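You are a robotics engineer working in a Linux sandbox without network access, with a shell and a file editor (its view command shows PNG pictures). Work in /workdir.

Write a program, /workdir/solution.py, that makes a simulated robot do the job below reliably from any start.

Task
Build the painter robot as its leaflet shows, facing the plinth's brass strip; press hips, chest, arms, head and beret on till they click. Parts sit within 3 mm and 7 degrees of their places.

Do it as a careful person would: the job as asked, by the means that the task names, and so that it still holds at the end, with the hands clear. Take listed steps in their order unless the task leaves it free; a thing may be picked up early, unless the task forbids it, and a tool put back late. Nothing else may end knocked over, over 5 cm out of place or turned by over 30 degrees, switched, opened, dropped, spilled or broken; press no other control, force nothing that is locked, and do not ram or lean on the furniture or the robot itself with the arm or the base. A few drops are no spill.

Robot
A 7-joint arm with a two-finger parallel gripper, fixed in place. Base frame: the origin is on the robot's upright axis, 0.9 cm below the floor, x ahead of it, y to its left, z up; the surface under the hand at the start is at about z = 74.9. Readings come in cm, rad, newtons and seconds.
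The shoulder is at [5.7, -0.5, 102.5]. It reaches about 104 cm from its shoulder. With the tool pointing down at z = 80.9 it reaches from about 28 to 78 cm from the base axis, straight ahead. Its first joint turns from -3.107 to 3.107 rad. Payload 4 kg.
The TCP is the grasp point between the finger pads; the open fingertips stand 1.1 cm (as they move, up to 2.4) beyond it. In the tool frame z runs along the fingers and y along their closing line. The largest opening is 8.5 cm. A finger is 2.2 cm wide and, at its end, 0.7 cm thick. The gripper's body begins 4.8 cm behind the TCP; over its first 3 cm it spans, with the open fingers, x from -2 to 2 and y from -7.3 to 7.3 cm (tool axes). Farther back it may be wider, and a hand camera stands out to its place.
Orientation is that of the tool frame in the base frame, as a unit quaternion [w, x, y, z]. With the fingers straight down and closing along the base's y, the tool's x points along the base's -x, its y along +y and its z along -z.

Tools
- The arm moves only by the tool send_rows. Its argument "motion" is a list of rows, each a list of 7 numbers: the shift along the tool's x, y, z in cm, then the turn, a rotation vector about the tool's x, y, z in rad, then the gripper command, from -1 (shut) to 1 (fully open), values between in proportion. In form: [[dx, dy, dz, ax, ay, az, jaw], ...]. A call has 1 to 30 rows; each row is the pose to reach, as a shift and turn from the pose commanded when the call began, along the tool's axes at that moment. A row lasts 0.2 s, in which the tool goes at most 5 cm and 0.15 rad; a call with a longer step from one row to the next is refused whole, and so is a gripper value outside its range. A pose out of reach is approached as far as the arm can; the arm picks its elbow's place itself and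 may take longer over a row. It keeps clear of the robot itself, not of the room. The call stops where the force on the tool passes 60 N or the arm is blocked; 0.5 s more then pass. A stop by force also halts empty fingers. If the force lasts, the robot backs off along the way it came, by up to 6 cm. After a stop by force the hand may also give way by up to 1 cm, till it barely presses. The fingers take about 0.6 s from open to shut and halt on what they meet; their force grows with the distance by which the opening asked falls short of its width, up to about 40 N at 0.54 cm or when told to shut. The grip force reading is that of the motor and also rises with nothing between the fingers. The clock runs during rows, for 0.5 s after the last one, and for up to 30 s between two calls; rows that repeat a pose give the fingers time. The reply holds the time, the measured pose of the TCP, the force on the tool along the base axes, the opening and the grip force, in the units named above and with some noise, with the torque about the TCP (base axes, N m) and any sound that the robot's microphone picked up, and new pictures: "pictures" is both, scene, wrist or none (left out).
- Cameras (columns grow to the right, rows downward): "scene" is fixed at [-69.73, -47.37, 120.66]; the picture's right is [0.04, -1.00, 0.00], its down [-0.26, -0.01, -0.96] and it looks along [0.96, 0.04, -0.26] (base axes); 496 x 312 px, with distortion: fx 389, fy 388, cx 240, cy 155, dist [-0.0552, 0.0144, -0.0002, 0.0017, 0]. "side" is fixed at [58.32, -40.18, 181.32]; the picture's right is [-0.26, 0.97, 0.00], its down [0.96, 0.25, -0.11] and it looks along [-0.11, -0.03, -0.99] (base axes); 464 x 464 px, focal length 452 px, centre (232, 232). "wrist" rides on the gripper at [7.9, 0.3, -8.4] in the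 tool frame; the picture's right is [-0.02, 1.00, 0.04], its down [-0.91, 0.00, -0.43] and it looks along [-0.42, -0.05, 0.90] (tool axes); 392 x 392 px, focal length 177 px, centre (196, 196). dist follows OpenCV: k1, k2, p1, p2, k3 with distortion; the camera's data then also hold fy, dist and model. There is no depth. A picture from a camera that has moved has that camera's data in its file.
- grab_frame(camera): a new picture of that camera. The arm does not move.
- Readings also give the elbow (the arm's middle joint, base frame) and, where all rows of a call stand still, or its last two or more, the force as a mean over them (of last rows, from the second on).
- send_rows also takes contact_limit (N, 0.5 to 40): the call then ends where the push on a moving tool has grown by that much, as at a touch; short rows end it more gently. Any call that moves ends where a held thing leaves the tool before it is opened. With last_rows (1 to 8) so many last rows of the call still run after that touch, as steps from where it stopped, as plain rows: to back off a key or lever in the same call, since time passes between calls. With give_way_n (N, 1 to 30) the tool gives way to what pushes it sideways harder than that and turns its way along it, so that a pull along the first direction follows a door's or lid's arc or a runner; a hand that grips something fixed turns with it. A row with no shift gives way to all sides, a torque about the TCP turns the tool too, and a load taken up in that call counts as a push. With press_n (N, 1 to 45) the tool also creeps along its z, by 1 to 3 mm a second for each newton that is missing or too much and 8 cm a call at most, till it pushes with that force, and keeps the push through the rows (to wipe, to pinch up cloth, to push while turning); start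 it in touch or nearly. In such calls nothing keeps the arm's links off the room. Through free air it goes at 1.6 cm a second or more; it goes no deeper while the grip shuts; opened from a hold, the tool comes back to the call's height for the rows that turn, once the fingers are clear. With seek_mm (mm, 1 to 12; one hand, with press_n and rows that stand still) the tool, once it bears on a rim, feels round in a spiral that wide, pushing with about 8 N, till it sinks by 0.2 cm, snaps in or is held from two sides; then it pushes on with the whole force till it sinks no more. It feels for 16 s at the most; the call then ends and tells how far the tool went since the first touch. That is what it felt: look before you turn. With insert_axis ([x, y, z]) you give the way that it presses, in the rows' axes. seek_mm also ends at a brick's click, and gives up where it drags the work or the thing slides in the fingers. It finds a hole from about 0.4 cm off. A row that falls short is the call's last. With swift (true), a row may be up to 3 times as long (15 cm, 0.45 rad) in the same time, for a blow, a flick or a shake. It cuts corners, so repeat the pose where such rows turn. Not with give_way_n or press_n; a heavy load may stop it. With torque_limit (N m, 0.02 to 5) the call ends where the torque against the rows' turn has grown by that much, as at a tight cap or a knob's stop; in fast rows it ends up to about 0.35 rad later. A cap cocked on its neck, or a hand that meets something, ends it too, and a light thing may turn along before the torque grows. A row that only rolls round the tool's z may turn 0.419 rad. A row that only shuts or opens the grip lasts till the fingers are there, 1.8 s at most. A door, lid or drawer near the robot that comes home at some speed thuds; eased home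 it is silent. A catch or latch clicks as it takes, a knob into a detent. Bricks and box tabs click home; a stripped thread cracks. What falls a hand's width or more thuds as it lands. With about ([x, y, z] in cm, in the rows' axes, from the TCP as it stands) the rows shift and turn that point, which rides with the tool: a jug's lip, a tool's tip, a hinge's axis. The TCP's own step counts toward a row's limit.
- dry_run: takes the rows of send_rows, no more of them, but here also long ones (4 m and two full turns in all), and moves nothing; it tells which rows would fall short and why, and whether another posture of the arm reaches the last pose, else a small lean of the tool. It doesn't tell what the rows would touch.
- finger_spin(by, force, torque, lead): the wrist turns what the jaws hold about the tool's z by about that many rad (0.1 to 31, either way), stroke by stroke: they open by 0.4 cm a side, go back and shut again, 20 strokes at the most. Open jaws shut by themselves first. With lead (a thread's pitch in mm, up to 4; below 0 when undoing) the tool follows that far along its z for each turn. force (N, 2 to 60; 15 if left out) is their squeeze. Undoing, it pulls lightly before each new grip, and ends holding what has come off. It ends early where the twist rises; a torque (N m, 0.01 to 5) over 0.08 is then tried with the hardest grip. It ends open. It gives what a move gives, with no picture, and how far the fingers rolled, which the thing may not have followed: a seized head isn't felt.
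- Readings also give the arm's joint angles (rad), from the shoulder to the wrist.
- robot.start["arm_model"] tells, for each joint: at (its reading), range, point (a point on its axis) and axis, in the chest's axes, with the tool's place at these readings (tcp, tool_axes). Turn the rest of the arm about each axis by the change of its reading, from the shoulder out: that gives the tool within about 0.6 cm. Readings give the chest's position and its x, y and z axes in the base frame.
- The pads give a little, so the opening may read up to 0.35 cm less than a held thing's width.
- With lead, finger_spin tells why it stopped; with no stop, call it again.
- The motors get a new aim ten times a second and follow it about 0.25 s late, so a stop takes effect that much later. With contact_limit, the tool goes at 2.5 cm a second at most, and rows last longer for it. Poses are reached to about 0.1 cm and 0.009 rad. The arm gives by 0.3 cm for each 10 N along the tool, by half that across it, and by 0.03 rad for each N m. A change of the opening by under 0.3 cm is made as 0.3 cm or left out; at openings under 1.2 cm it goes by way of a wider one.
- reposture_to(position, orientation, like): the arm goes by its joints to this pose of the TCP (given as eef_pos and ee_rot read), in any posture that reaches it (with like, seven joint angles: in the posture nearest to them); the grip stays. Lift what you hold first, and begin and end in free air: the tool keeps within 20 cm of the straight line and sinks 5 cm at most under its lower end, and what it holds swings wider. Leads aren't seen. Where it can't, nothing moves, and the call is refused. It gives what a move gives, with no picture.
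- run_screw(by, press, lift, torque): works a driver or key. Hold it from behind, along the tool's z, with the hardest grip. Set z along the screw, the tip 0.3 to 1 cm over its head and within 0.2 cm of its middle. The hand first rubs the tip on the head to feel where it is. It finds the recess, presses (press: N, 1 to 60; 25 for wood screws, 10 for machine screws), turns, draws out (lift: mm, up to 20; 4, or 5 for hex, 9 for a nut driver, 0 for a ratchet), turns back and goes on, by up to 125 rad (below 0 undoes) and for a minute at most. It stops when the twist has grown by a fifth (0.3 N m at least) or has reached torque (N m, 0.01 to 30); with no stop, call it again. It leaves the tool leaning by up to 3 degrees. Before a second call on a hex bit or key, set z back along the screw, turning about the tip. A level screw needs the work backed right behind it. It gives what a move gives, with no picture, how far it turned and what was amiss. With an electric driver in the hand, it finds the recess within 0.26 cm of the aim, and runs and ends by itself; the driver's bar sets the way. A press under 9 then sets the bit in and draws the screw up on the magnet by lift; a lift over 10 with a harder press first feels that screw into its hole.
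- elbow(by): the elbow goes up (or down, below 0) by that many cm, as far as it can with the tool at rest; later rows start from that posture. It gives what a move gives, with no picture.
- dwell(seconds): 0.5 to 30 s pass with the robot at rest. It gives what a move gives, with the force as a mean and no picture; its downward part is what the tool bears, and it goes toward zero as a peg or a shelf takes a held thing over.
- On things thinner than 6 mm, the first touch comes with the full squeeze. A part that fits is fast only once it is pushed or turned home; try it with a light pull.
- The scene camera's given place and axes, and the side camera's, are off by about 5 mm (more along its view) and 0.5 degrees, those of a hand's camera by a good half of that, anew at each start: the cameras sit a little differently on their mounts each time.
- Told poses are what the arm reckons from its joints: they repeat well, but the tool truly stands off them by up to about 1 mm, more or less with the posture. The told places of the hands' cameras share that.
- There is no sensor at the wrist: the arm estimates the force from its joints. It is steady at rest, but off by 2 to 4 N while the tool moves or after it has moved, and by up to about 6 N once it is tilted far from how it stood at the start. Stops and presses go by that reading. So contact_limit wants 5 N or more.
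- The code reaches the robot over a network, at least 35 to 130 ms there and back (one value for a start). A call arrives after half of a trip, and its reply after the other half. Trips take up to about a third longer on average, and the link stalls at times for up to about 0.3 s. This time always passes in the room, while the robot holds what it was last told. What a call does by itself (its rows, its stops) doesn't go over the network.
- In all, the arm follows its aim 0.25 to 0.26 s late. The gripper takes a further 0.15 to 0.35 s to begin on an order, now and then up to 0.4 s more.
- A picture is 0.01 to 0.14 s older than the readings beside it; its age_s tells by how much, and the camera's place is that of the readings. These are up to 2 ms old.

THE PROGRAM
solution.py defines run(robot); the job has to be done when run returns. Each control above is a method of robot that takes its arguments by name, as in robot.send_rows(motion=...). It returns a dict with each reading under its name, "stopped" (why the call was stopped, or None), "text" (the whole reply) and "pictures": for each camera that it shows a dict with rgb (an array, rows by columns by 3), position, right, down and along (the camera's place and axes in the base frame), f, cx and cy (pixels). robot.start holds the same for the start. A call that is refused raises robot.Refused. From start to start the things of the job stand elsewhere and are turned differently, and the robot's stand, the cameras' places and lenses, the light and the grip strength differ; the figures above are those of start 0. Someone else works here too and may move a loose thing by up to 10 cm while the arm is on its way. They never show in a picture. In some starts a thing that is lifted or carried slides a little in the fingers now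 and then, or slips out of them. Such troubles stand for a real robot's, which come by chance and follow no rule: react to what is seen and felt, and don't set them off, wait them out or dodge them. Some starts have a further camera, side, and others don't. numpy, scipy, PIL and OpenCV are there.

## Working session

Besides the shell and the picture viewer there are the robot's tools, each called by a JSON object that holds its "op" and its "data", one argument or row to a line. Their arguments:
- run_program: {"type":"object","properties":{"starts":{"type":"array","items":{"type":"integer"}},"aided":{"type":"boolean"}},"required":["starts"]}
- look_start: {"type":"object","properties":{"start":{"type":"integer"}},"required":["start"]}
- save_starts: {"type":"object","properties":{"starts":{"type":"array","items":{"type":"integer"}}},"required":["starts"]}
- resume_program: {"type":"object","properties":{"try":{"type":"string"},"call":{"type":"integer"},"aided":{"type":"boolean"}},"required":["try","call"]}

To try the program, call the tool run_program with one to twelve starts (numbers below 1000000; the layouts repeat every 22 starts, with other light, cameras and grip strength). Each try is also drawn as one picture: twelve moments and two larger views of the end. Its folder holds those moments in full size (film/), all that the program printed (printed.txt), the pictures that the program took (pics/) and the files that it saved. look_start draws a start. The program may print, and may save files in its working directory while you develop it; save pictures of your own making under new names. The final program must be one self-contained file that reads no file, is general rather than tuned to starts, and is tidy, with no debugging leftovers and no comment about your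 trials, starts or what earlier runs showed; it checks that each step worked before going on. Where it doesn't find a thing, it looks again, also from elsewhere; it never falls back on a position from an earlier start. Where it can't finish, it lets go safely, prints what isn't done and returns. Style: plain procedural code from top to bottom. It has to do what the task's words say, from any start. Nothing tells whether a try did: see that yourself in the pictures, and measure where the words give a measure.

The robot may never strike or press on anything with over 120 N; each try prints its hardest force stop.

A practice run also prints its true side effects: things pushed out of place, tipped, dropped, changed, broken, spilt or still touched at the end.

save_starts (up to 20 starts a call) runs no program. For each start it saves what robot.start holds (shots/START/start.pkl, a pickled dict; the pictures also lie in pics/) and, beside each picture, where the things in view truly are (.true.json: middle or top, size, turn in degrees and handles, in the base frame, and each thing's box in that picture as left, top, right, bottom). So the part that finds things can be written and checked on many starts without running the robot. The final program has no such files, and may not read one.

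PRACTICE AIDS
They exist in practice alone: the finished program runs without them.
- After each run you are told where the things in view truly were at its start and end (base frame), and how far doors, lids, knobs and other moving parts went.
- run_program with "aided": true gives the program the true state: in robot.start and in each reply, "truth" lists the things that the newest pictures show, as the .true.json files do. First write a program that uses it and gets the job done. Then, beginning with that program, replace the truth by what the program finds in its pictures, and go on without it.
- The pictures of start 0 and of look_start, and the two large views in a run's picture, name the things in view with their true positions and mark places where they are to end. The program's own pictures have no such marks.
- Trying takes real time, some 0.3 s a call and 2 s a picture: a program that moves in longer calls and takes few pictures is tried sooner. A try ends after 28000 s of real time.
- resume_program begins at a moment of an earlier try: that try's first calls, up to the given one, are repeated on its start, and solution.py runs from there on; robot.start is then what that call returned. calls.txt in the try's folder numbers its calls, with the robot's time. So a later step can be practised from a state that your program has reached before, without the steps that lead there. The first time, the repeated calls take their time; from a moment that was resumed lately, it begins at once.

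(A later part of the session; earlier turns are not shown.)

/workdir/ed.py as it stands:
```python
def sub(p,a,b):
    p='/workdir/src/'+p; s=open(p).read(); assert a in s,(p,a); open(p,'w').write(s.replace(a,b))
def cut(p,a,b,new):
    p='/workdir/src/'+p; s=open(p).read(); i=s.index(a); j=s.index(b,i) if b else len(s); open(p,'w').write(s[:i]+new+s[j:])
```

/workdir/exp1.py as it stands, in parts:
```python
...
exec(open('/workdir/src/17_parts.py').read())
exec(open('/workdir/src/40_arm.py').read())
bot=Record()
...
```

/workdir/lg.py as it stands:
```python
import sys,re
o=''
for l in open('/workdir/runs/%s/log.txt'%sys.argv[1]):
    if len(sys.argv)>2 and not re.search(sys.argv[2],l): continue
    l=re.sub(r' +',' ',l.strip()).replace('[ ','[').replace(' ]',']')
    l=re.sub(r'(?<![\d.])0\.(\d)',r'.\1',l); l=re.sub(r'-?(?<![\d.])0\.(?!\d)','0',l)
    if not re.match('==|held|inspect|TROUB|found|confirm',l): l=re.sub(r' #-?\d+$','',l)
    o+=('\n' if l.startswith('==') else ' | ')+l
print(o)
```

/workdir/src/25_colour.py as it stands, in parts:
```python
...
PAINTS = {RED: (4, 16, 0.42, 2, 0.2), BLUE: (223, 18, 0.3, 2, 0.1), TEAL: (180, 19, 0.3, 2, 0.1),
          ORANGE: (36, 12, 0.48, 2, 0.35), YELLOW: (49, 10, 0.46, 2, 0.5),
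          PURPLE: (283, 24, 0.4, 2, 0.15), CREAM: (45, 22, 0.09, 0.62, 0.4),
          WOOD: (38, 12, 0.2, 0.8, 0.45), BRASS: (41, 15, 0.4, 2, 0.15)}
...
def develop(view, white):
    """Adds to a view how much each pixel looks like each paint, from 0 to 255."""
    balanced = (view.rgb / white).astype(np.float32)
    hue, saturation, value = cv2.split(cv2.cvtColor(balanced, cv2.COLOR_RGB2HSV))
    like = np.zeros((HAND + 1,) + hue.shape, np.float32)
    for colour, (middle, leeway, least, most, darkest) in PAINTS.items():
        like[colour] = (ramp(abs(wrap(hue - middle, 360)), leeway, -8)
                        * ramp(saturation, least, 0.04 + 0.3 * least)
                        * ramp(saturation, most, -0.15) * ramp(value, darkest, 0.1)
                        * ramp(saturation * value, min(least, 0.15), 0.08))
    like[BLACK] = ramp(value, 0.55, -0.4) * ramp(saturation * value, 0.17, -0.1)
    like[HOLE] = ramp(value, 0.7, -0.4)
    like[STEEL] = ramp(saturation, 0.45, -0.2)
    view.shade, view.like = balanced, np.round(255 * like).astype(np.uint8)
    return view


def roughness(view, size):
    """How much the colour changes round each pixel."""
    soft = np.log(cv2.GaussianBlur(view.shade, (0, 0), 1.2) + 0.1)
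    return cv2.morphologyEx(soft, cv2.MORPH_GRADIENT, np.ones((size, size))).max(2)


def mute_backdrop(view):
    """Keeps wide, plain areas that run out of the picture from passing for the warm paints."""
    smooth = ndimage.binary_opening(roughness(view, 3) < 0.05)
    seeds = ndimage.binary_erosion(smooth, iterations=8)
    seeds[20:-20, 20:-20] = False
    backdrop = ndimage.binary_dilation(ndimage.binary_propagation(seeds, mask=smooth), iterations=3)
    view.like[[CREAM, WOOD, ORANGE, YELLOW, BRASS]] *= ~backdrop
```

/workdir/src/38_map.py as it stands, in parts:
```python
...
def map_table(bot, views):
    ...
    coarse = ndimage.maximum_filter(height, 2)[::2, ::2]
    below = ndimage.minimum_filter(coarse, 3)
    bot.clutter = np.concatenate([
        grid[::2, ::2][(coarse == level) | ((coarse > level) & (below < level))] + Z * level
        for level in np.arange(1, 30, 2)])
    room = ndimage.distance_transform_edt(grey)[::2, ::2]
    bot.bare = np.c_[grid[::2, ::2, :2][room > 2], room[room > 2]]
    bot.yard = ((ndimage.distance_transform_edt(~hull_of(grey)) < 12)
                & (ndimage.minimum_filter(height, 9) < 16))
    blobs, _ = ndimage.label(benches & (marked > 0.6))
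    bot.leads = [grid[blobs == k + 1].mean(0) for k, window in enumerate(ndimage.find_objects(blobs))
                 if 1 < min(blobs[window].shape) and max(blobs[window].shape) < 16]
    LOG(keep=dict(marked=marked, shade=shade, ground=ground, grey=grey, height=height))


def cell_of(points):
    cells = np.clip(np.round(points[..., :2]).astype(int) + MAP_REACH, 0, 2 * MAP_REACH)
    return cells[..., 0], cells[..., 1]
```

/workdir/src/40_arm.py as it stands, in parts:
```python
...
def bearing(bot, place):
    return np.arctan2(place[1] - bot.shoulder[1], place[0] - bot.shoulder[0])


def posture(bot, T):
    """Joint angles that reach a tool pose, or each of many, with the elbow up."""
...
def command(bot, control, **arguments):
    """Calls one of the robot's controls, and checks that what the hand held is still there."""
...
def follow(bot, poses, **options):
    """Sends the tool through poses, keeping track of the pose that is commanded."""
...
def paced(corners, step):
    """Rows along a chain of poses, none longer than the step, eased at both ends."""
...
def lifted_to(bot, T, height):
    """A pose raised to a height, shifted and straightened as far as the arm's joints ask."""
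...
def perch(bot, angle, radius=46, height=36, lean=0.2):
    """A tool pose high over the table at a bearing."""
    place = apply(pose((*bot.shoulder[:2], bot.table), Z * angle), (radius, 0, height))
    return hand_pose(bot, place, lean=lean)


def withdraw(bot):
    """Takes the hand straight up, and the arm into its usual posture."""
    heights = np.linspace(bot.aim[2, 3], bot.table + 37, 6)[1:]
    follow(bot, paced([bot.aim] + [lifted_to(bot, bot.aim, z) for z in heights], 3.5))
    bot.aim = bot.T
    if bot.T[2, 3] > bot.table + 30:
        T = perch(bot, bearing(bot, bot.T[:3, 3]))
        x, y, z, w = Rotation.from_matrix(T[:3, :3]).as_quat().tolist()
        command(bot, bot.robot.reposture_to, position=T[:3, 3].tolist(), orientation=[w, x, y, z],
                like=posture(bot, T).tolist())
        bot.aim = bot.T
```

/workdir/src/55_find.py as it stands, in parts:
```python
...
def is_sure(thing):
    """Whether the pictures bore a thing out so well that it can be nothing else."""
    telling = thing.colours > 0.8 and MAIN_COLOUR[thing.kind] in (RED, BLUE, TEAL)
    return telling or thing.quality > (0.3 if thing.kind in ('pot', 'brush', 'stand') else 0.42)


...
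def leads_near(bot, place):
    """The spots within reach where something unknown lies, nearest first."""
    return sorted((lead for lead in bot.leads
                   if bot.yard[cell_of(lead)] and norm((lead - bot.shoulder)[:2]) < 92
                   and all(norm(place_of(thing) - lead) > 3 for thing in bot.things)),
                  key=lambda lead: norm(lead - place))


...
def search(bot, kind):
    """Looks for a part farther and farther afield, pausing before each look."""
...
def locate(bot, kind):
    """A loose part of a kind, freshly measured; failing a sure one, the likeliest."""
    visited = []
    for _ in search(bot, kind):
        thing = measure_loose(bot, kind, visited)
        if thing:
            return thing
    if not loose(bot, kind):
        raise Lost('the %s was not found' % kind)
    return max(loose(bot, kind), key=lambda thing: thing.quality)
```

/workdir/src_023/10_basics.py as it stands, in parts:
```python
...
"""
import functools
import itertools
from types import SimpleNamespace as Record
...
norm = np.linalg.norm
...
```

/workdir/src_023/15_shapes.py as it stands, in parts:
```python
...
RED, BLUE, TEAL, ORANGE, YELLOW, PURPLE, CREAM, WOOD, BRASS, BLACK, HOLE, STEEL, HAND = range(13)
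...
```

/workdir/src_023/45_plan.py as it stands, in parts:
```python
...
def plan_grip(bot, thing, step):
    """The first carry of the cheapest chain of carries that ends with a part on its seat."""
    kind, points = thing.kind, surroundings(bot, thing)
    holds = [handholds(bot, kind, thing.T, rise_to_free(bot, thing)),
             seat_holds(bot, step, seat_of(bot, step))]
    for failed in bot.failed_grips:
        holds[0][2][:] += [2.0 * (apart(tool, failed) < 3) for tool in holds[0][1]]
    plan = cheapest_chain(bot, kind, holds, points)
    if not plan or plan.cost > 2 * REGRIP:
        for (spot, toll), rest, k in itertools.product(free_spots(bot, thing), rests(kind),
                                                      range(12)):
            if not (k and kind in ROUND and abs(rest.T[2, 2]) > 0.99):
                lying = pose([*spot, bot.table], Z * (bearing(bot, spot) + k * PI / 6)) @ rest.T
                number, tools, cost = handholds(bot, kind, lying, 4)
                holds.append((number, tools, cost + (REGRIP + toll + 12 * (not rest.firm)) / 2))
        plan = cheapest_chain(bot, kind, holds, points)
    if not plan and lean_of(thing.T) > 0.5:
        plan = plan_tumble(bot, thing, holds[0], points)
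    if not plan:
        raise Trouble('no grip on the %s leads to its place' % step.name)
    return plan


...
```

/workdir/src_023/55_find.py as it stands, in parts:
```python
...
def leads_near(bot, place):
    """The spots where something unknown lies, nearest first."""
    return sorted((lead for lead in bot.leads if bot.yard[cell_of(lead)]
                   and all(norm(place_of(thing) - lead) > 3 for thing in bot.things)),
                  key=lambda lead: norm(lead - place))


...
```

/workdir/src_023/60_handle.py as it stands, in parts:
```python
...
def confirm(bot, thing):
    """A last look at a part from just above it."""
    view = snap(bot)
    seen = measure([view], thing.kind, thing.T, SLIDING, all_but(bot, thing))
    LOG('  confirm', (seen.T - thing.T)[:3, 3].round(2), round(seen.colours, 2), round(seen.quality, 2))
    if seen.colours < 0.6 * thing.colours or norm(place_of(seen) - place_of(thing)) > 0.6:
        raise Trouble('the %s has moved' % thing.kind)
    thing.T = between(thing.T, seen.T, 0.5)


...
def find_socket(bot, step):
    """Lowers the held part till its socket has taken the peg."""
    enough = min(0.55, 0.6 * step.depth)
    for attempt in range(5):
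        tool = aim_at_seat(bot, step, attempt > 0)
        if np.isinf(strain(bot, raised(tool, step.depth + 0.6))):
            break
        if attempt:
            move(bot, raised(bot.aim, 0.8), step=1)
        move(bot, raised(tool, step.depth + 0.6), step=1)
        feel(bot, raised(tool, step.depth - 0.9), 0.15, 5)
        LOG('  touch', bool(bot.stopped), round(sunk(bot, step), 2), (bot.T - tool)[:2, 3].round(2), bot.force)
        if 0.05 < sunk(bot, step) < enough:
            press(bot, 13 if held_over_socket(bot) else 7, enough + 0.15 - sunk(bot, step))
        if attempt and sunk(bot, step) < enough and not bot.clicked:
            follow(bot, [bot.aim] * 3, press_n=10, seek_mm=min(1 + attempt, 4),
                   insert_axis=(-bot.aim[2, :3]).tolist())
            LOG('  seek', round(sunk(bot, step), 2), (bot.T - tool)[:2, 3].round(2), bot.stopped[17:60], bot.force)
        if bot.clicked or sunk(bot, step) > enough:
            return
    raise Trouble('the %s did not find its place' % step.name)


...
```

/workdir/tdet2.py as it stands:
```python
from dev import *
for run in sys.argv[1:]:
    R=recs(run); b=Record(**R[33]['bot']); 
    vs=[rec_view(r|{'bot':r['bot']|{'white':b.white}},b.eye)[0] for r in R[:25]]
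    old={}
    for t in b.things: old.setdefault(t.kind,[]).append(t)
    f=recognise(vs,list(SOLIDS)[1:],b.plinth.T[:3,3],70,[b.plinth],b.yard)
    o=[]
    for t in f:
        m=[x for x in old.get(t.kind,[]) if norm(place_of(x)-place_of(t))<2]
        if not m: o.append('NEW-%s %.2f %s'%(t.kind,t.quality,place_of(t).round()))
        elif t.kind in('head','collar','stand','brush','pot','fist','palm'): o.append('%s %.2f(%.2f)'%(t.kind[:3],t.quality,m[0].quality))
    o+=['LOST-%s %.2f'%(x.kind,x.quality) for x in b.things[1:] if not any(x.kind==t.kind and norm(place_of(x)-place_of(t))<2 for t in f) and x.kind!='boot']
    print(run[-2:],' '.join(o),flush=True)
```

View /workdir/pics/m.png

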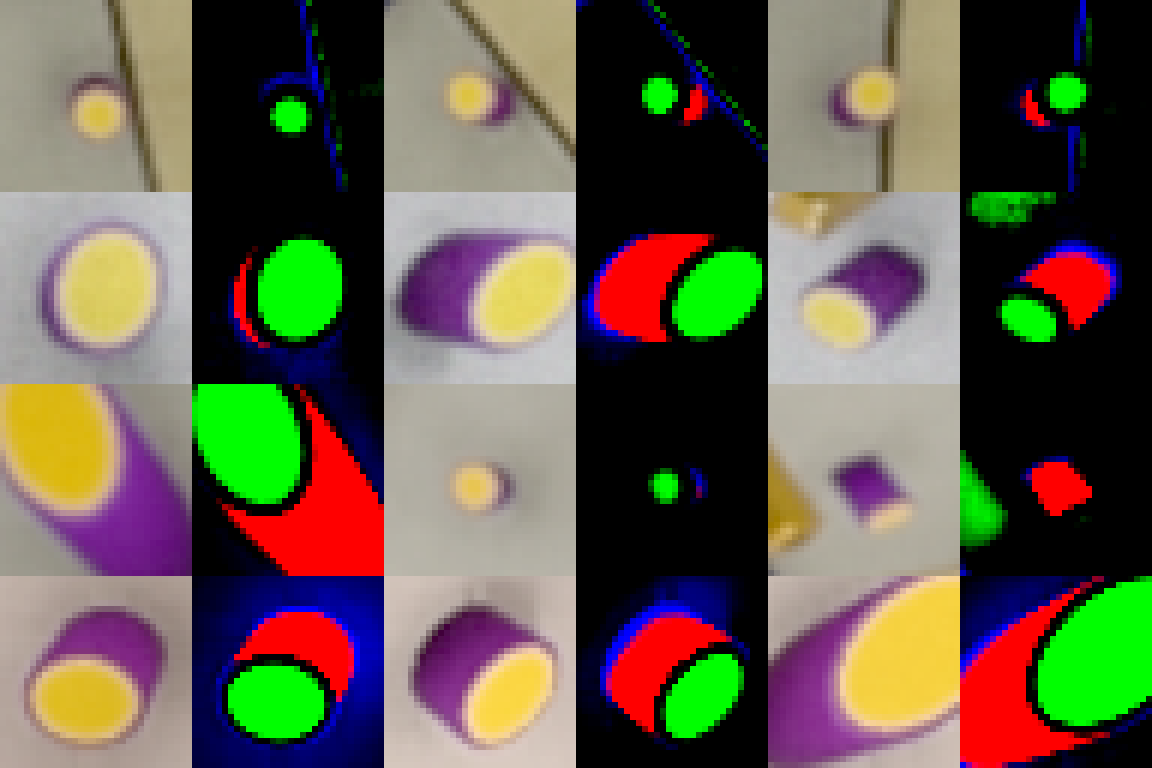

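```bash
cd /workdir && cat > e.py <<'E'
from ed import *
sub('25_colour.py','ORANGE: (36, 12, 0.48, 2, 0.35), YELLOW: (49, 10, 0.46, 2, 0.5)','ORANGE: (36, 12, 0.54, 2, 0.35), YELLOW: (49, 10, 0.52, 2, 0.5)')
sub('25_colour.py','''    for colour, (middle, leeway, least, most, darkest) in PAINTS.items():
''','''    paling = 1 - 0.5 * np.clip(value - 0.6, 0, 0.5)
    for colour, (middle, leeway, least, most, darkest) in PAINTS.items():
        least, most = least * paling if colour in (ORANGE, YELLOW) else least, most * paling
''')
sub('25_colour.py','min(least, 0.15)','np.minimum(least, 0.15)')
sub('25_colour.py','''    smooth = ndimage.binary_opening(roughness(view, 3) < 0.05)
    seeds = ndimage.binary_erosion(smooth, iterations=8)
''','''    warm = [CREAM, WOOD, ORANGE, YELLOW, BRASS]
    smooth = ndimage.binary_opening((roughness(view, 3) < 0.05) & (view.like[warm].max(0) > 40))
    seeds = ndimage.binary_erosion(smooth, iterations=8)
''')
sub('25_colour.py','view.like[[CREAM, WOOD, ORANGE, YELLOW, BRASS]] *= ~backdrop','view.like[warm] *= ~backdrop')
sub('55_find.py',"(0.3 if thing.kind in","(0.28 if thing.kind in")
sub('38_map.py','''                & (ndimage.minimum_filter(height, 9) < 16))''','''                & (ndimage.minimum_filter(height, 9) < 16)
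                & (norm((grid - bot.shoulder)[..., :2], axis=2) < 96))''')
sub('55_find.py','''    return sorted((lead for lead in bot.leads
                   if bot.yard[cell_of(lead)] and norm((lead - bot.shoulder)[:2]) < 92
''','''    return sorted((lead for lead in bot.leads if bot.yard[cell_of(lead)]
''')
E
python e.py; sed -i 's/if not m: o.append/if norm(place_of(t)[:2]-(6,0))>96: pass\n        elif not m: o.append/; s/R\[33\]/R[33 if len(R)>33 else -1]/' tdet2.py
export OMP_NUM_THREADS=1; (python tdet2.py 023_start{49,53,61,62,59} 020_start{45,50} > o1.txt) & (python tdet2.py 023_start{46,48,52,77} 020_start{54,60,63} >o2.txt); wait; cat o1.txt o2.txt | sed 's/NEW-boot [^]]*]//'
```

```text
49 col 0.79(0.67) pal 0.74(0.73) fis 0.72(0.68) NEW-head 0.62 [ -7. -51.  75.] pot 0.59(0.53) bru 0.55(0.62) sta 0.32(0.34) LOST-head 0.23
53 hea 0.67(0.67) NEW-collar 0.63 [67. 11. 75.] pal 0.62(0.62) sta 0.60(0.61) NEW-fist 0.59 [73. -5. 75.] bru 0.51(0.45) pot 0.45(0.43)
61 col 0.83(0.74) fis 0.78(0.78)  pal 0.72(0.73) bru 0.70(0.63) hea 0.69(0.67) sta 0.56(0.57) pot 0.45(0.51)
62 col 0.87(0.85) pal 0.80(0.79)  fis 0.74(0.70) hea 0.64(0.63) pot 0.62(0.60) bru 0.53(0.43) sta 0.53(0.55) NEW-ring 0.36 [102.   3.  75.] NEW-fist 0.35 [100.  14.  77.] NEW-ring 0.28 [99. -9. 75.] NEW-stand 0.23 [ 21. -71.  74.]
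59 fis 0.73(0.70)  col 0.66(0.55) hea 0.62(0.63) bru 0.58(0.58) pal 0.58(0.45) sta 0.46(0.46) pot 0.43(0.42)
45 col 0.91(0.87) fis 0.76(0.70) pal 0.62(0.61) sta 0.48(0.48) bru 0.40(0.32) hea 0.27(0.27)
50  fis 0.78(0.77) col 0.75(0.82) pal 0.74(0.73) hea 0.66(0.65) bru 0.59(0.54) sta 0.54(0.56) pot 0.36(0.32)
46 col 0.77(0.78) pal 0.74(0.74)  hea 0.68(0.67) fis 0.66(0.70) sta 0.53(0.55) bru 0.43(0.36) pot 0.27(0.24)
48 col 0.78(0.71) pal 0.77(0.79) fis 0.69(0.65) hea 0.66(0.63)  bru 0.52(0.44) sta 0.51(0.55) pot 0.31(0.30)
52 fis 0.83(0.79) pal 0.70(0.70) col 0.67(0.58) sta 0.55(0.58) bru 0.52(0.44) hea 0.51(0.64) NEW-pot 0.31 [ 25. -33.  75.] NEW-ring 0.27 [100.   1.  76.]
77 col 0.77(0.68) fis 0.76(0.78) hea 0.64(0.59) pal 0.62(0.62) bru 0.50(0.42) sta 0.43(0.45) NEW-ring 0.42 [ 70. -37.  74.] NEW-ring 0.29 [ 72. -40.  74.] NEW-ring 0.27 [ 69. -45.  75.] pot 0.27(0.25)
54  col 0.74(0.65) pal 0.68(0.68) sta 0.61(0.61) bru 0.58(0.53) hea 0.56(0.62) fis 0.53(0.48) pot 0.43(0.40)
60 col 0.86(0.82)  fis 0.79(0.75) pal 0.78(0.78) hea 0.67(0.65) bru 0.65(0.67) sta 0.47(0.48) pot 0.37(0.34) NEW-ring 0.24 [ 16. -24.  75.]
63 fis 0.78(0.77) hea 0.78(0.78)  pal 0.74(0.74) bru 0.67(0.64) col 0.65(0.63) sta 0.59(0.60) pot 0.54(0.52)
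```

```bash
cd /workdir && cat > e.py <<'E'
from ed import *
sub('60_handle.py',"'the %s has moved' % thing.kind","'something has moved the ' + thing.kind")
sub('60_handle.py',"'the %s did not find its place' % step.name","'the peg did not take the ' + step.name")
sub('55_find.py',"'the %s was not found' % kind","'no view shows the ' + kind")
sub('45_plan.py',"'no grip on the %s leads to its place' % step.name","'no grip will do for the ' + step.name")
sub('10_basics.py','import functools\n','import contextlib\nimport functools\n')
cut('40_arm.py','def withdraw',None,'''def withdraw(bot):
    """Takes the hand straight up, and the arm into its usual posture if it finds a way there."""
    heights = np.linspace(bot.aim[2, 3], bot.table + 37, 6)[1:]
    follow(bot, paced([bot.aim] + [lifted_to(bot, bot.aim, z) for z in heights], 3.5))
    if bot.T[2, 3] > bot.table + 30:
        T = perch(bot, np.clip(bearing(bot, bot.T[:3, 3]), -2.5, 1.5))
        x, y, z, w = Rotation.from_matrix(T[:3, :3]).as_quat().tolist()
        with contextlib.suppress(Unreached):
            command(bot, bot.robot.reposture_to, position=T[:3, 3].tolist(),
                    orientation=[w, x, y, z], like=posture(bot, T).tolist())
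    bot.aim = bot.T
''')
E
python e.py; python mk.py dev; df -h . | tail -1; du -sh runs
```

```text
2076 lines
/dev/vda        252G  6.6G   75G   9% /
5.2G	runs
```

{"op": "run_program", "data": {
  "starts": [47,49,53,59,62,66,73,82,85,87]
}}

```text
start 47: the program ran to its end; ended at 1154 s after 640 calls; force stops 0; side effects: none; picture: runs/025_start47/film.png
truly, at the start (base frame, cm): maquette plinth middle [60.5, 12.2, 78.7], turned -21.0 degrees; robot boot middle [64.7, 0.2, 74.7], turned -129.0 degrees; robot leg middle [46.7, 20.1, 75.8], turned -46.0 degrees; robot boot middle [75.1, 5.4, 74.7], turned 79.0 degrees; robot leg middle [52.4, -5.0, 75.8], turned 17.0 degrees; ribbed waist ring middle [26.4, 31.1, 74.3], turned 69.0 degrees; robot collar middle [62.2, -6.2, 74.0], turned -137.0 degrees; tiny paint pot middle [47.2, 40.2, 74.7], turned 60.0 degrees; tiny paintbrush middle [39.3, 21.2, 77.7], turned -111.0 degrees; robot hip block middle [55.5, 42.4, 75.3], turned -11.0 degrees; robot chest middle [66.6, 22.9, 75.6], turned 129.0 degrees; robot arm with a fist middle [47.9, 1.3, 74.5], turned -13.0 degrees; robot arm with a flat hand middle [70.2, -9.6, 74.5], turned 109.0 degrees; robot head middle [76.2, 15.7, 75.9], turned 110.0 degrees; robot beret middle [84.4, -2.0, 74.6], turned 44.0 degrees; brush stand middle [39.3, 21.2, 74.5], turned 131.0 degrees
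truly, at the end (base frame, cm): maquette plinth middle [60.5, 12.2, 78.7], turned -20.0 degrees; robot boot middle [62.0, 10.9, 76.9], turned -20.0 degrees; robot leg middle [62.4, 11.9, 80.4], turned -96.0 degrees; robot boot middle [58.5, 12.3, 76.9], turned -20.0 degrees; robot leg middle [58.8, 13.1, 80.4], turned 3.0 degrees; ribbed waist ring middle [60.7, 12.5, 85.9], turned -41.0 degrees; robot collar middle [60.6, 12.4, 92.5], turned -156.0 degrees; tiny paint pot middle [62.6, 5.6, 92.0], turned 98.0 degrees; tiny paintbrush middle [54.7, 8.9, 94.0], turned -133.0 degrees; robot hip block middle [60.6, 12.5, 85.3], turned -20.0 degrees; robot chest middle [60.6, 12.5, 90.5], turned -21.0 degrees; robot arm with a fist middle [55.6, 11.5, 91.0], turned -21.0 degrees; robot arm with a flat hand middle [63.6, 8.2, 91.0], turned -21.0 degrees; robot head middle [60.6, 12.5, 95.4], turned -20.0 degrees; robot beret middle [60.6, 12.5, 98.1], turned 71.0 degrees; brush stand middle [39.3, 21.2, 74.5], turned 131.0 degrees
The painter robot is built.

start 49: the program ran to its end; ended at 1245 s after 648 calls; force stops 0; side effects: none; picture: runs/025_start49/film.png
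truly, at the start (base frame, cm): maquette plinth middle [22.8, -43.5, 78.5], turned -7.0 degrees; robot boot middle [24.3, -59.8, 74.5], turned -105.0 degrees; robot leg middle [-0.4, -59.0, 75.6], turned -142.0 degrees; robot boot middle [42.2, -63.3, 74.5], turned -126.0 degrees; robot leg middle [13.2, -47.2, 75.6], turned 76.0 degrees; ribbed waist ring middle [23.1, -54.3, 74.1], turned 65.0 degrees; robot collar middle [57.5, -54.1, 73.8], turned 148.0 degrees; tiny paint pot middle [9.5, -56.2, 74.5], turned -86.0 degrees; tiny paintbrush middle [44.5, -45.8, 77.5], turned 125.0 degrees; robot hip block middle [57.2, -29.7, 75.1], turned -173.0 degrees; robot chest middle [41.2, -35.1, 75.4], turned 31.0 degrees; robot arm with a fist middle [3.2, -35.7, 74.3], turned 128.0 degrees; robot arm with a flat hand middle [2.2, -44.5, 74.3], turned -45.0 degrees; robot head middle [-7.4, -51.0, 75.7], turned 141.0 degrees; robot beret middle [13.8, -35.0, 74.4], turned -180.0 degrees; brush stand middle [44.5, -45.8, 74.3], turned 38.0 degrees
truly, at the end (base frame, cm): maquette plinth middle [22.8, -43.5, 78.5], turned -7.0 degrees; robot boot middle [20.8, -44.0, 76.7], turned -7.0 degrees; robot leg middle [24.7, -43.6, 80.2], turned -32.0 degrees; robot boot middle [24.6, -44.4, 76.7], turned -9.0 degrees; robot leg middle [21.0, -43.1, 80.2], turned -144.0 degrees; ribbed waist ring middle [22.9, -43.3, 85.7], turned 138.0 degrees; robot collar middle [22.9, -43.3, 92.2], turned -42.0 degrees; tiny paint pot middle [26.4, -49.5, 91.7], turned -100.0 degrees; tiny paintbrush middle [17.9, -48.1, 93.7], turned 60.0 degrees; robot hip block middle [22.8, -43.3, 85.1], turned -7.0 degrees; robot chest middle [22.8, -43.3, 90.2], turned -7.0 degrees; robot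 arm with a fist middle [18.2, -45.4, 90.7], turned -7.0 degrees; robot arm with a flat hand middle [26.7, -46.8, 90.7], turned -7.0 degrees; robot head middle [22.8, -43.3, 95.1], turned -8.0 degrees; robot beret middle [22.9, -43.3, 97.8], turned -83.0 degrees
the head slipped from the fingers
The painter robot is built.

start 53: the program ran to its end; ended at 1758 s after 923 calls; force stops 0; side effects: mq pot on the floor; picture: runs/025_start53/film.png
truly, at the start (base frame, cm): maquette plinth middle [61.3, -24.8, 79.5], turned -33.0 degrees; robot boot middle [48.4, -29.9, 75.5], turned 86.0 degrees; robot leg middle [31.5, -25.3, 76.6], turned -39.0 degrees; robot boot middle [53.2, -35.0, 75.5], turned -92.0 degrees; robot leg middle [52.9, -17.8, 76.6], turned 157.0 degrees; ribbed waist ring middle [49.1, -42.6, 75.1], turned -101.0 degrees; robot collar middle [67.2, 10.6, 74.8], turned -9.0 degrees; tiny paint pot middle [39.9, -25.8, 75.5], turned 115.0 degrees; tiny paintbrush middle [59.2, 5.4, 78.5], turned 75.0 degrees; robot hip block middle [56.3, -5.4, 76.1], turned 2.0 degrees; robot chest middle [72.2, -14.8, 76.4], turned -24.0 degrees; robot arm with a fist middle [73.6, -4.9, 75.3], turned 126.0 degrees; robot arm with a flat hand middle [44.4, -46.6, 75.3], turned 174.0 degrees; robot head middle [33.9, -35.6, 76.7], turned -75.0 degrees; robot beret middle [73.2, 5.8, 75.4], turned 63.0 degrees; brush stand middle [59.2, 5.4, 75.3], turned 75.0 degrees
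truly, at the end (base frame, cm): maquette plinth middle [61.1, -24.8, 79.5], turned -34.0 degrees; robot boot middle [59.2, -24.3, 77.7], turned -35.0 degrees; robot leg middle [62.8, -25.7, 81.2], turned -31.0 degrees; robot boot middle [62.3, -26.4, 77.7], turned -35.0 degrees; robot leg middle [59.7, -23.5, 81.2], turned 137.0 degrees; ribbed waist ring middle [61.2, -24.6, 86.7], turned -125.0 degrees; robot collar middle [61.3, -24.6, 93.2], turned 138.0 degrees; tiny paint pot middle [15.0, 105.1, 1.4], turned -96.0 degrees; tiny paintbrush middle [54.7, -26.6, 94.7], turned 83.0 degrees; robot hip block middle [61.3, -24.6, 86.1], turned -34.0 degrees; robot chest middle [61.3, -24.6, 91.2], turned -35.0 degrees; robot arm with a fist middle [56.2, -24.4, 91.7], turned -34.0 degrees; robot arm with a flat hand middle [63.1, -29.5, 91.7], turned -35.0 degrees; robot head middle [61.3, -24.6, 96.1], turned -33.0 degrees; robot beret middle [61.2, -24.6, 98.8], turned 14.0 degrees
the boot slipped from the fingers
the boot slipped from the fingers
the collar slipped from the fingers
the beret slipped from the fingers
Stopping: no view shows the pot.
Not done: paint pot.

start 59: the program ran to its end; ended at 885 s after 407 calls; force stops 0; side effects: mq hips on the floor; picture: runs/025_start59/film.png
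truly, at the start (base frame, cm): maquette plinth middle [54.9, -5.8, 79.4], turned 94.0 degrees; robot boot middle [78.2, -4.9, 75.4], turned -48.0 degrees; robot leg middle [71.9, 8.1, 76.5], turned -95.0 degrees; robot boot middle [69.0, 0.5, 75.4], turned 118.0 degrees; robot leg middle [89.9, 0.8, 76.5], turned 19.0 degrees; ribbed waist ring middle [73.7, 14.2, 75.0], turned -88.0 degrees; robot collar middle [49.1, -28.8, 74.7], turned -43.0 degrees; tiny paint pot middle [48.5, -20.6, 75.4], turned -168.0 degrees; tiny paintbrush middle [63.3, 10.5, 78.4], turned 174.0 degrees; robot hip block middle [41.4, -27.6, 76.0], turned -6.0 degrees; robot chest middle [55.7, -19.3, 76.3], turned 111.0 degrees; robot arm with a fist middle [48.7, -44.8, 75.2], turned -58.0 degrees; robot arm with a flat hand middle [31.2, -39.4, 75.2], turned -109.0 degrees; robot head middle [34.5, -20.1, 76.6], turned 124.0 degrees; robot beret middle [64.0, -16.1, 75.3], turned -47.0 degrees; brush stand middle [63.3, 10.5, 75.2], turned 33.0 degrees
truly, at the end (base frame, cm): maquette plinth middle [54.9, -5.8, 79.4], turned 94.0 degrees; robot boot middle [55.5, -3.9, 77.6], turned 93.0 degrees; robot leg middle [54.5, -4.0, 81.1], turned 150.0 degrees; robot boot middle [55.7, -7.7, 77.6], turned 94.0 degrees; robot leg middle [54.8, -7.8, 81.1], turned 143.0 degrees; ribbed waist ring middle [73.7, 14.2, 75.0], turned -88.0 degrees; robot collar middle [49.1, -28.8, 74.7], turned -43.0 degrees; tiny paint pot middle [48.5, -20.6, 75.4], turned -168.0 degrees; tiny paintbrush middle [63.3, 10.5, 78.4], turned 174.0 degrees; robot hip block middle [28.4, -59.8, 2.8], turned 103.0 degrees; robot chest middle [55.7, -19.3, 76.3], turned 111.0 degrees; robot arm with a fist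 middle [48.7, -44.8, 75.2], turned -58.0 degrees; robot arm with a flat hand middle [31.2, -39.4, 75.2], turned -109.0 degrees; robot head middle [34.5, -20.1, 76.6], turned 124.0 degrees; robot beret middle [64.0, -16.1, 75.3], turned -47.0 degrees; brush stand middle [63.3, 10.5, 75.2], turned 33.0 degrees
the hips slipped from the fingers
Stopping: no view shows the hips.
Not done: hips, waist ring, chest, arm with the fist, arm with the flat hand, collar, head, beret, paint pot, brush.

start 62: the program ran to its end; ended at 1101 s after 569 calls; force stops 0; side effects: none; picture: runs/025_start62/film.png
truly, at the start (base frame, cm): maquette plinth middle [46.0, -24.1, 78.6], turned -163.0 degrees; robot boot middle [25.0, -28.5, 74.6], turned 37.0 degrees; robot leg middle [15.5, -29.8, 75.7], turned -128.0 degrees; robot boot middle [64.7, -24.4, 74.6], turned -165.0 degrees; robot leg middle [26.1, -48.6, 75.7], turned -32.0 degrees; ribbed waist ring middle [70.7, -8.9, 74.2], turned -7.0 degrees; robot collar middle [37.0, -28.6, 73.9], turned 104.0 degrees; tiny paint pot middle [39.4, -39.4, 74.6], turned 71.0 degrees; tiny paintbrush middle [55.7, -3.2, 77.6], turned 149.0 degrees; robot hip block middle [77.4, -22.6, 75.2], turned 81.0 degrees; robot chest middle [40.8, -11.7, 75.5], turned 93.0 degrees; robot arm with a fist middle [19.5, -42.5, 74.4], turned 82.0 degrees; robot arm with a flat hand middle [39.5, -58.1, 74.4], turned 156.0 degrees; robot head middle [18.5, -34.0, 75.8], turned -166.0 degrees; robot beret middle [52.0, -32.5, 74.5], turned -18.0 degrees; brush stand middle [55.7, -3.2, 74.4], turned 26.0 degrees
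truly, at the end (base frame, cm): maquette plinth middle [46.0, -24.1, 78.6], turned -163.0 degrees; robot boot middle [44.0, -24.0, 76.8], turned -163.0 degrees; robot leg middle [44.3, -24.9, 80.3], turned -65.0 degrees; robot boot middle [47.6, -22.9, 76.8], turned -161.0 degrees; robot leg middle [47.9, -23.8, 80.3], turned 122.0 degrees; ribbed waist ring middle [46.2, -24.4, 85.8], turned -18.0 degrees; robot collar middle [46.2, -24.4, 92.3], turned -124.0 degrees; tiny paint pot middle [40.3, -20.2, 91.8], turned 41.0 degrees; tiny paintbrush middle [48.6, -18.0, 93.8], turned 83.0 degrees; robot hip block middle [46.1, -24.4, 85.2], turned -163.0 degrees; robot chest middle [46.1, -24.4, 90.3], turned -163.0 degrees; robot arm with a fist middle [49.4, -20.6, 90.8], turned -163.0 degrees; robot arm with a flat hand middle [41.1, -22.8, 90.8], turned -163.0 degrees; robot head middle [46.1, -24.4, 95.2], turned -163.0 degrees; robot beret middle [46.1, -24.4, 97.9], turned 68.0 degrees; brush stand middle [55.7, -3.2, 74.4], turned 26.0 degrees
The painter robot is built.

start 66: the program ran to its end; ended at 1119 s after 593 calls; force stops 0; side effects: none; picture: runs/025_start66/film.png
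truly, at the start (base frame, cm): maquette plinth middle [49.5, -40.8, 78.9], turned -29.0 degrees; robot boot middle [63.1, -40.5, 74.9], turned -100.0 degrees; robot leg middle [25.1, -40.7, 76.0], turned 122.0 degrees; robot boot middle [43.6, -69.6, 74.9], turned -78.0 degrees; robot leg middle [32.1, -58.9, 76.0], turned -128.0 degrees; ribbed waist ring middle [40.8, -35.2, 74.5], turned -178.0 degrees; robot collar middle [27.5, -46.1, 74.2], turned 83.0 degrees; tiny paint pot middle [58.3, -14.5, 74.9], turned -105.0 degrees; tiny paintbrush middle [58.5, -22.2, 77.9], turned 137.0 degrees; robot hip block middle [57.8, -33.9, 75.5], turned 36.0 degrees; robot chest middle [76.8, -30.3, 75.8], turned -121.0 degrees; robot arm with a fist middle [52.3, -26.7, 74.7], turned 107.0 degrees; robot arm with a flat hand middle [24.6, -50.6, 74.7], turned 33.0 degrees; robot head middle [71.6, -11.4, 76.1], turned 129.0 degrees; robot beret middle [34.6, -48.2, 74.8], turned 10.0 degrees; brush stand middle [58.5, -22.2, 74.7], turned 49.0 degrees
truly, at the end (base frame, cm): maquette plinth middle [49.5, -40.9, 78.9], turned -29.0 degrees; robot boot middle [50.8, -42.4, 77.1], turned -29.0 degrees; robot leg middle [51.2, -41.6, 80.6], turned 162.0 degrees; robot boot middle [47.5, -40.6, 77.1], turned -27.0 degrees; robot leg middle [47.9, -39.7, 80.6], turned -14.0 degrees; ribbed waist ring middle [49.7, -40.6, 86.1], turned -135.0 degrees; robot collar middle [49.6, -40.7, 92.6], turned 114.0 degrees; tiny paint pot middle [50.6, -47.8, 92.1], turned 167.0 degrees; tiny paintbrush middle [43.3, -43.2, 94.1], turned 168.0 degrees; robot hip block middle [49.6, -40.6, 85.5], turned -30.0 degrees; robot chest middle [49.6, -40.6, 90.6], turned -29.0 degrees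; robot arm with a fist middle [44.6, -40.9, 91.1], turned -29.0 degrees; robot arm with a flat hand middle [51.9, -45.3, 91.1], turned -29.0 degrees; robot head middle [49.6, -40.6, 95.5], turned -29.0 degrees; robot beret middle [49.6, -40.6, 98.2], turned 45.0 degrees
The painter robot is built.

start 73: the program ran to its end; ended at 1088 s after 603 calls; force stops 0; side effects: none; picture: runs/025_start73/film.png
truly, at the start (base frame, cm): maquette plinth middle [34.5, -58.4, 79.8], turned -19.0 degrees; robot boot middle [36.3, -39.0, 75.8], turned 37.0 degrees; robot leg middle [9.2, -56.5, 76.9], turned 84.0 degrees; robot boot middle [14.7, -37.1, 75.8], turned -111.0 degrees; robot leg middle [27.0, -34.3, 76.9], turned -110.0 degrees; ribbed waist ring middle [7.8, -42.6, 75.4], turned 62.0 degrees; robot collar middle [16.9, -54.9, 75.1], turned 31.0 degrees; tiny paint pot middle [43.7, -33.1, 75.8], turned 77.0 degrees; tiny paintbrush middle [56.3, -34.6, 78.4], turned 66.0 degrees; robot hip block middle [-0.3, -51.6, 76.4], turned -42.0 degrees; robot chest middle [17.2, -46.9, 76.7], turned -69.0 degrees; robot arm with a fist middle [56.0, -61.5, 75.6], turned 80.0 degrees; robot arm with a flat hand middle [47.0, -55.6, 75.6], turned -34.0 degrees; robot head middle [1.8, -45.0, 77.0], turned 142.0 degrees; robot beret middle [50.3, -42.7, 75.7], turned -105.0 degrees; mini lamp middle [-24.8, -54.6, 76.8], turned -111.0 degrees
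truly, at the end (base frame, cm): maquette plinth middle [34.5, -58.4, 79.8], turned -19.0 degrees; robot boot middle [36.1, -59.7, 78.0], turned -20.0 degrees; robot leg middle [36.4, -58.8, 81.5], turned 156.0 degrees; robot boot middle [32.5, -58.5, 78.0], turned -19.0 degrees; robot leg middle [32.8, -57.5, 81.5], turned -76.0 degrees; ribbed waist ring middle [34.7, -58.2, 87.0], turned 180.0 degrees; robot collar middle [34.6, -58.1, 93.5], turned 86.0 degrees; tiny paint pot middle [36.8, -65.0, 93.0], turned 178.0 degrees; tiny paintbrush middle [28.8, -61.9, 95.0], turned -28.0 degrees; robot hip block middle [34.6, -58.2, 86.4], turned -19.0 degrees; robot chest middle [34.6, -58.2, 91.5], turned -19.0 degrees; robot arm with a fist middle [29.7, -59.3, 92.0], turned -19.0 degrees; robot arm with a flat hand middle [37.7, -62.4, 92.0], turned -19.0 degrees; robot head middle [34.6, -58.2, 96.4], turned -19.0 degrees; robot beret middle [34.6, -58.2, 99.1], turned -91.0 degrees
the peg did not take the paint pot
The painter robot is built.

start 82: the program ran to its end; ended at 1328 s after 712 calls; force stops 0; side effects: none; picture: runs/025_start82/film.png
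truly, at the start (base frame, cm): maquette plinth middle [74.9, -4.6, 79.4], turned 36.0 degrees; robot boot middle [30.6, -17.6, 75.4], turned 42.0 degrees; robot leg middle [42.2, -6.6, 76.5], turned 125.0 degrees; robot boot middle [46.5, -37.6, 75.4], turned -36.0 degrees; robot leg middle [49.2, -16.4, 76.5], turned 10.0 degrees; ribbed waist ring middle [65.6, -14.1, 75.0], turned -164.0 degrees; robot collar middle [19.4, -23.0, 74.7], turned 45.0 degrees; tiny paint pot middle [56.7, -32.8, 75.4], turned 135.0 degrees; tiny paintbrush middle [69.8, 4.7, 78.4], turned 42.0 degrees; robot hip block middle [65.6, 13.8, 76.0], turned -176.0 degrees; robot chest middle [55.7, -10.7, 76.3], turned 125.0 degrees; robot arm with a fist middle [53.4, -23.5, 75.2], turned 141.0 degrees; robot arm with a flat hand middle [29.0, -29.5, 75.2], turned 32.0 degrees; robot head middle [37.7, -26.4, 76.6], turned 102.0 degrees; robot beret middle [46.5, -21.2, 75.3], turned -131.0 degrees; leaflet middle [73.8, -42.4, 87.5], turned -132.0 degrees
truly, at the end (base frame, cm): maquette plinth middle [73.2, -6.6, 79.4], turned 34.0 degrees; robot boot middle [75.2, -6.1, 77.6], turned 32.0 degrees; robot leg middle [74.7, -5.3, 81.1], turned -156.0 degrees; robot boot middle [72.1, -8.2, 77.6], turned 34.0 degrees; robot leg middle [71.5, -7.5, 81.1], turned 0.0 degrees; ribbed waist ring middle [73.1, -6.4, 86.6], turned -131.0 degrees; robot collar middle [73.1, -6.4, 93.2], turned -45.0 degrees; tiny paint pot middle [79.9, -8.7, 92.7], turned 171.0 degrees; tiny paintbrush middle [72.6, -13.3, 94.7], turned -13.0 degrees; robot hip block middle [73.1, -6.4, 86.0], turned 34.0 degrees; robot chest middle [73.1, -6.4, 91.2], turned 34.0 degrees; robot arm with a fist middle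 [71.0, -11.0, 91.7], turned 34.0 degrees; robot arm with a flat hand middle [78.3, -6.4, 91.7], turned 34.0 degrees; robot head middle [73.1, -6.4, 96.1], turned 34.0 degrees; robot beret middle [73.1, -6.4, 98.8], turned 21.0 degrees; brush stand middle [69.8, 4.7, 75.2], turned 42.0 degrees
the plinth is not where it was
the plinth is not where it was
The painter robot is built.

start 85: the program ran to its end; ended at 1212 s after 639 calls; force stops 0; side effects: none; picture: runs/025_start85/film.png
truly, at the start (base frame, cm): maquette plinth middle [62.3, -37.3, 79.7], turned -138.0 degrees; robot boot middle [51.4, -43.4, 75.6], turned 108.0 degrees; robot leg middle [32.4, -37.6, 76.7], turned -82.0 degrees; robot boot middle [56.9, -16.9, 75.6], turned 158.0 degrees; robot leg middle [41.7, -28.2, 76.7], turned -172.0 degrees; ribbed waist ring middle [39.8, -56.7, 75.2], turned -126.0 degrees; robot collar middle [82.7, -30.5, 74.9], turned 112.0 degrees; tiny paint pot middle [53.7, -32.5, 75.6], turned 26.0 degrees; tiny paintbrush middle [78.2, -15.4, 78.6], turned 33.0 degrees; robot hip block middle [47.5, -57.2, 76.2], turned -126.0 degrees; robot chest middle [69.8, -25.9, 76.5], turned 65.0 degrees; robot arm with a fist middle [39.8, -35.2, 75.4], turned -80.0 degrees; robot arm with a flat hand middle [35.3, -45.0, 75.4], turned -137.0 degrees; robot head middle [76.7, -34.1, 76.8], turned 129.0 degrees; robot beret middle [52.3, -22.7, 75.5], turned 156.0 degrees
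truly, at the end (base frame, cm): maquette plinth middle [62.3, -37.3, 79.7], turned -138.0 degrees; robot boot middle [63.3, -35.5, 77.8], turned -139.0 degrees; robot leg middle [61.1, -38.7, 81.3], turned -174.0 degrees; robot boot middle [60.4, -38.0, 77.8], turned -138.0 degrees; robot leg middle [63.8, -36.3, 81.3], turned 85.0 degrees; ribbed waist ring middle [62.5, -37.4, 86.9], turned 64.0 degrees; robot collar middle [62.5, -37.5, 93.4], turned 140.0 degrees; tiny paint pot middle [55.4, -36.2, 92.9], turned 39.0 degrees; tiny paintbrush middle [62.0, -30.6, 94.9], turned -3.0 degrees; robot hip block middle [62.4, -37.5, 86.3], turned -138.0 degrees; robot chest middle [62.4, -37.5, 91.4], turned -138.0 degrees; robot arm with a fist middle [63.8, -32.6, 91.9], turned -138.0 degrees; robot arm with a flat hand middle [57.3, -38.2, 91.9], turned -137.0 degrees; robot head middle [62.5, -37.5, 96.3], turned -137.0 degrees; robot beret middle [62.5, -37.5, 99.0], turned 168.0 degrees
The painter robot is built.

start 87: the program ran to its end; ended at 1195 s after 653 calls; force stops 0; side effects: none; picture: runs/025_start87/film.png
truly, at the start (base frame, cm): maquette plinth middle [34.5, -55.6, 78.3], turned 177.0 degrees; robot boot middle [33.1, -44.5, 74.2], turned -4.0 degrees; robot leg middle [34.0, -36.9, 75.3], turned -33.0 degrees; robot boot middle [16.3, -55.8, 74.2], turned -46.0 degrees; robot leg middle [45.9, -67.2, 75.3], turned -42.0 degrees; ribbed waist ring middle [9.0, -60.3, 73.8], turned 167.0 degrees; robot collar middle [36.6, -65.1, 73.5], turned 141.0 degrees; tiny paint pot middle [58.1, -43.3, 74.2], turned 157.0 degrees; tiny paintbrush middle [67.3, -40.8, 77.2], turned 100.0 degrees; robot hip block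 middle [48.3, -52.1, 74.8], turned -84.0 degrees; robot chest middle [62.5, -67.7, 75.1], turned -65.0 degrees; robot arm with a fist middle [10.7, -47.8, 74.0], turned 147.0 degrees; robot arm with a flat hand middle [12.3, -38.2, 74.0], turned -65.0 degrees; robot head middle [20.9, -63.3, 75.4], turned -143.0 degrees; robot beret middle [27.4, -45.7, 74.1], turned -13.0 degrees; mini lamp middle [-13.3, -67.2, 75.2], turned -162.0 degrees
truly, at the end (base frame, cm): maquette plinth middle [34.5, -55.6, 78.3], turned 178.0 degrees; robot boot middle [36.4, -55.0, 76.4], turned 178.0 degrees; robot leg middle [32.6, -55.8, 79.9], turned 13.0 degrees; robot boot middle [32.6, -54.8, 76.4], turned 178.0 degrees; robot leg middle [36.4, -55.9, 79.9], turned -116.0 degrees; ribbed waist ring middle [34.5, -55.9, 85.5], turned -58.0 degrees; robot collar middle [34.5, -55.9, 92.0], turned 139.0 degrees; tiny paint pot middle [30.5, -49.9, 91.5], turned 100.0 degrees; tiny paintbrush middle [39.0, -50.6, 93.5], turned 53.0 degrees; robot hip block middle [34.5, -55.8, 84.9], turned 178.0 degrees; robot chest middle [34.5, -55.8, 90.0], turned 178.0 degrees; robot arm with a fist middle [38.9, -53.3, 90.5], turned 178.0 degrees; robot arm with a flat hand middle [30.3, -52.7, 90.5], turned 177.0 degrees; robot head middle [34.5, -55.8, 94.9], turned 177.0 degrees; robot beret middle [34.5, -55.8, 97.6], turned -14.0 degrees
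The painter robot is built.
```

```bash
cd /workdir && cp -r src src_025
python lg.py 025_start59 '==|found|plan|TROUB|heard|gripped|held' | tail -2 | cut -c1-600; grep -n "left the tool" runs/025_start59/texts.txt | cut -c1-20; python lg.py 025_start53 '==|TROUB|heard: [^s]|gone|survey|touched' | cut -c1-330; python lg.py 025_start82 '==|TROUB|figure|Q|plinth plan' | grep -B1 -A1 TROUB | cut -c1-400
```

```text
== hips 384.8 #57 | found hips q.78 .94 1.57 1.86 #60 | plan False 1.0 12.1 tilts .7 .87 | gripped .99 [-.03 -.01 .01] bias [.15 0 -.11] [.001 .074 -.001] | heard: thud | TROUBLE the hips slipped from the fingers [30.1 -30.5 18.8] #62 | heard: thud
== hips 432.0 #65
190:189 time: 417.7 
 | survey plinth q.58, ring q.89, boot q.79, beret q.77, boot q.74, hips q.71, chest q.69, leg q.68, leg q.68, collar q.64, brush q.51, fist q.48, palm q.47, pot q.37, head q.36, stand q.30 ['head'] | touched [.33 -.27 -.59] [.0001 -.004 .0018] 74.29 plinth q.58 ['head']
== right boot 201.5 #37
== left boot 263.0 #45 | TROUBLE the boot slipped from the fingers [53.3 -35.8 6.6] #53
== left boot 324.4 #56 | TROUBLE the boot slipped from the fingers [57.1 -38.7 5.6] #64
== left boot 377.3 #67
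== right leg 442.0 #78
== left leg 492.2 #86
== hips 550.5 #94
== waist ring 610.9 #102
== chest 662.9 #110
== chest 702.1 #116
== chest 744.6 #122
== arm with the fist 805.9 #130
== arm with the flat hand 884.9 #140
== collar 968.0 #150 | heard: thud | TROUBLE the collar slipped from the fingers [64.6 -18. 25.1] #155
== collar 1012.2 #158
== head 1075.8 #169
== beret 1183.1 #179 | TROUBLE the beret slipped from the fingers [71. -7.6 15.6] #184
== beret 1226.6 #187
== paint pot 1327.3 #200
== brush 1378.6 #208 | heard: thud, thud, thud, thud
== paint pot 1439.5 #218 | new survey | new survey
 | TROUBLE the plinth is not where it was [72.1 -3.6 15.2] #25 | figure [-.14 -5.66] -.15 | figure [.18 -.02] -.003 | Q .66 4.9 | figure [-.2 -.21] .009 | Q .2 4.6 | TROUBLE the plinth is not where it was [64.5 -11.9 13.1] #31 | plinth plan 4.2 0 -.5 1.0 4.86 | plinth plan 4.2 0 -1 2.4 4.32 | figure [.05 -.02] -.004 | Q .66 4.3
== right boot 342.9 #65 | figure [0 .02] -.0 | Q .66 1.3 | figure [.01 -.02] .001 | Q .62 2.7
```

```bash
cd /workdir && cat > slips.py <<'E'
import glob,re,sys
for f in sorted(sum([glob.glob('runs/%s_start*/texts.txt'%r) for r in sys.argv[1:]],[])):
    L=open(f).read().splitlines()
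    g=lambda l,k:re.search(k+r': ([^|]*)',l).group(1).strip()
    for i,l in enumerate(L):
        if 'left the tool' in l:
            j=i-1
            while float(g(L[j],'gripper_force'))>15: j-=1
            z0=eval(g(L[j+1],'eef_pos')); p=eval(g(l,'eef_pos'))
            print(f[5:16].replace('_start',' '),'w',g(L[i-1],'finger_gap'),'F',g(L[i-1],'gripper_force'),'t+%.1f'%(float(g(l,'time'))-float(g(L[j+1],'time'))),'call+%d'%(i-j-1),'up %.1f side %.1f'%(p[2]-z0[2],((p[0]-z0[0])**2+(p[1]-z0[1])**2)**.5))
E
python slips.py 019 020 023 025
```

```text
020 50 w 0.99 F 50.5 t+5.1 call+3 up 5.1 side 3.2
020 55 w 1.0 F 37.0 t+2.2 call+2 up 2.5 side 0.0
020 60 w 1.61 F 43.8 t+5.2 call+3 up 12.9 side 12.3
020 63 w 7.0 F 0.1 t+0.0 call+0 up 0.0 side 0.0
020 63 w 1.0 F 47.2 t+4.8 call+3 up 11.7 side 6.5
020 63 w 1.0 F 47.3 t+4.8 call+3 up 16.3 side 3.6
023 48 w 4.19 F 38.4 t+4.7 call+3 up 8.1 side 7.7
023 48 w 3.53 F 37.8 t+5.9 call+3 up 23.5 side 11.9
023 53 w 0.99 F 43.1 t+5.7 call+3 up 24.2 side 9.0
023 59 w 2.48 F 42.2 t+7.0 call+3 up 26.5 side 13.8
023 62 w 3.24 F 37.6 t+6.0 call+3 up 16.6 side 15.1
023 62 w 0.99 F 37.5 t+2.7 call+2 up 3.0 side 0.0
025 49 w 4.0 F 47.6 t+7.4 call+3 up 21.5 side 18.1
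025 53 w 2.99 F 43.0 t+8.1 call+3 up 3.6 side 9.2
025 53 w 4.92 F 43.0 t+2.5 call+2 up 3.1 side 0.0
025 53 w 3.61 F 43.2 t+7.1 call+3 up 22.5 side 28.8
025 53 w 4.97 F 42.7 t+4.9 call+3 up 13.2 side 13.6
025 59 w 0.99 F 41.7 t+6.2 call+3 up 15.4 side 11.0
```

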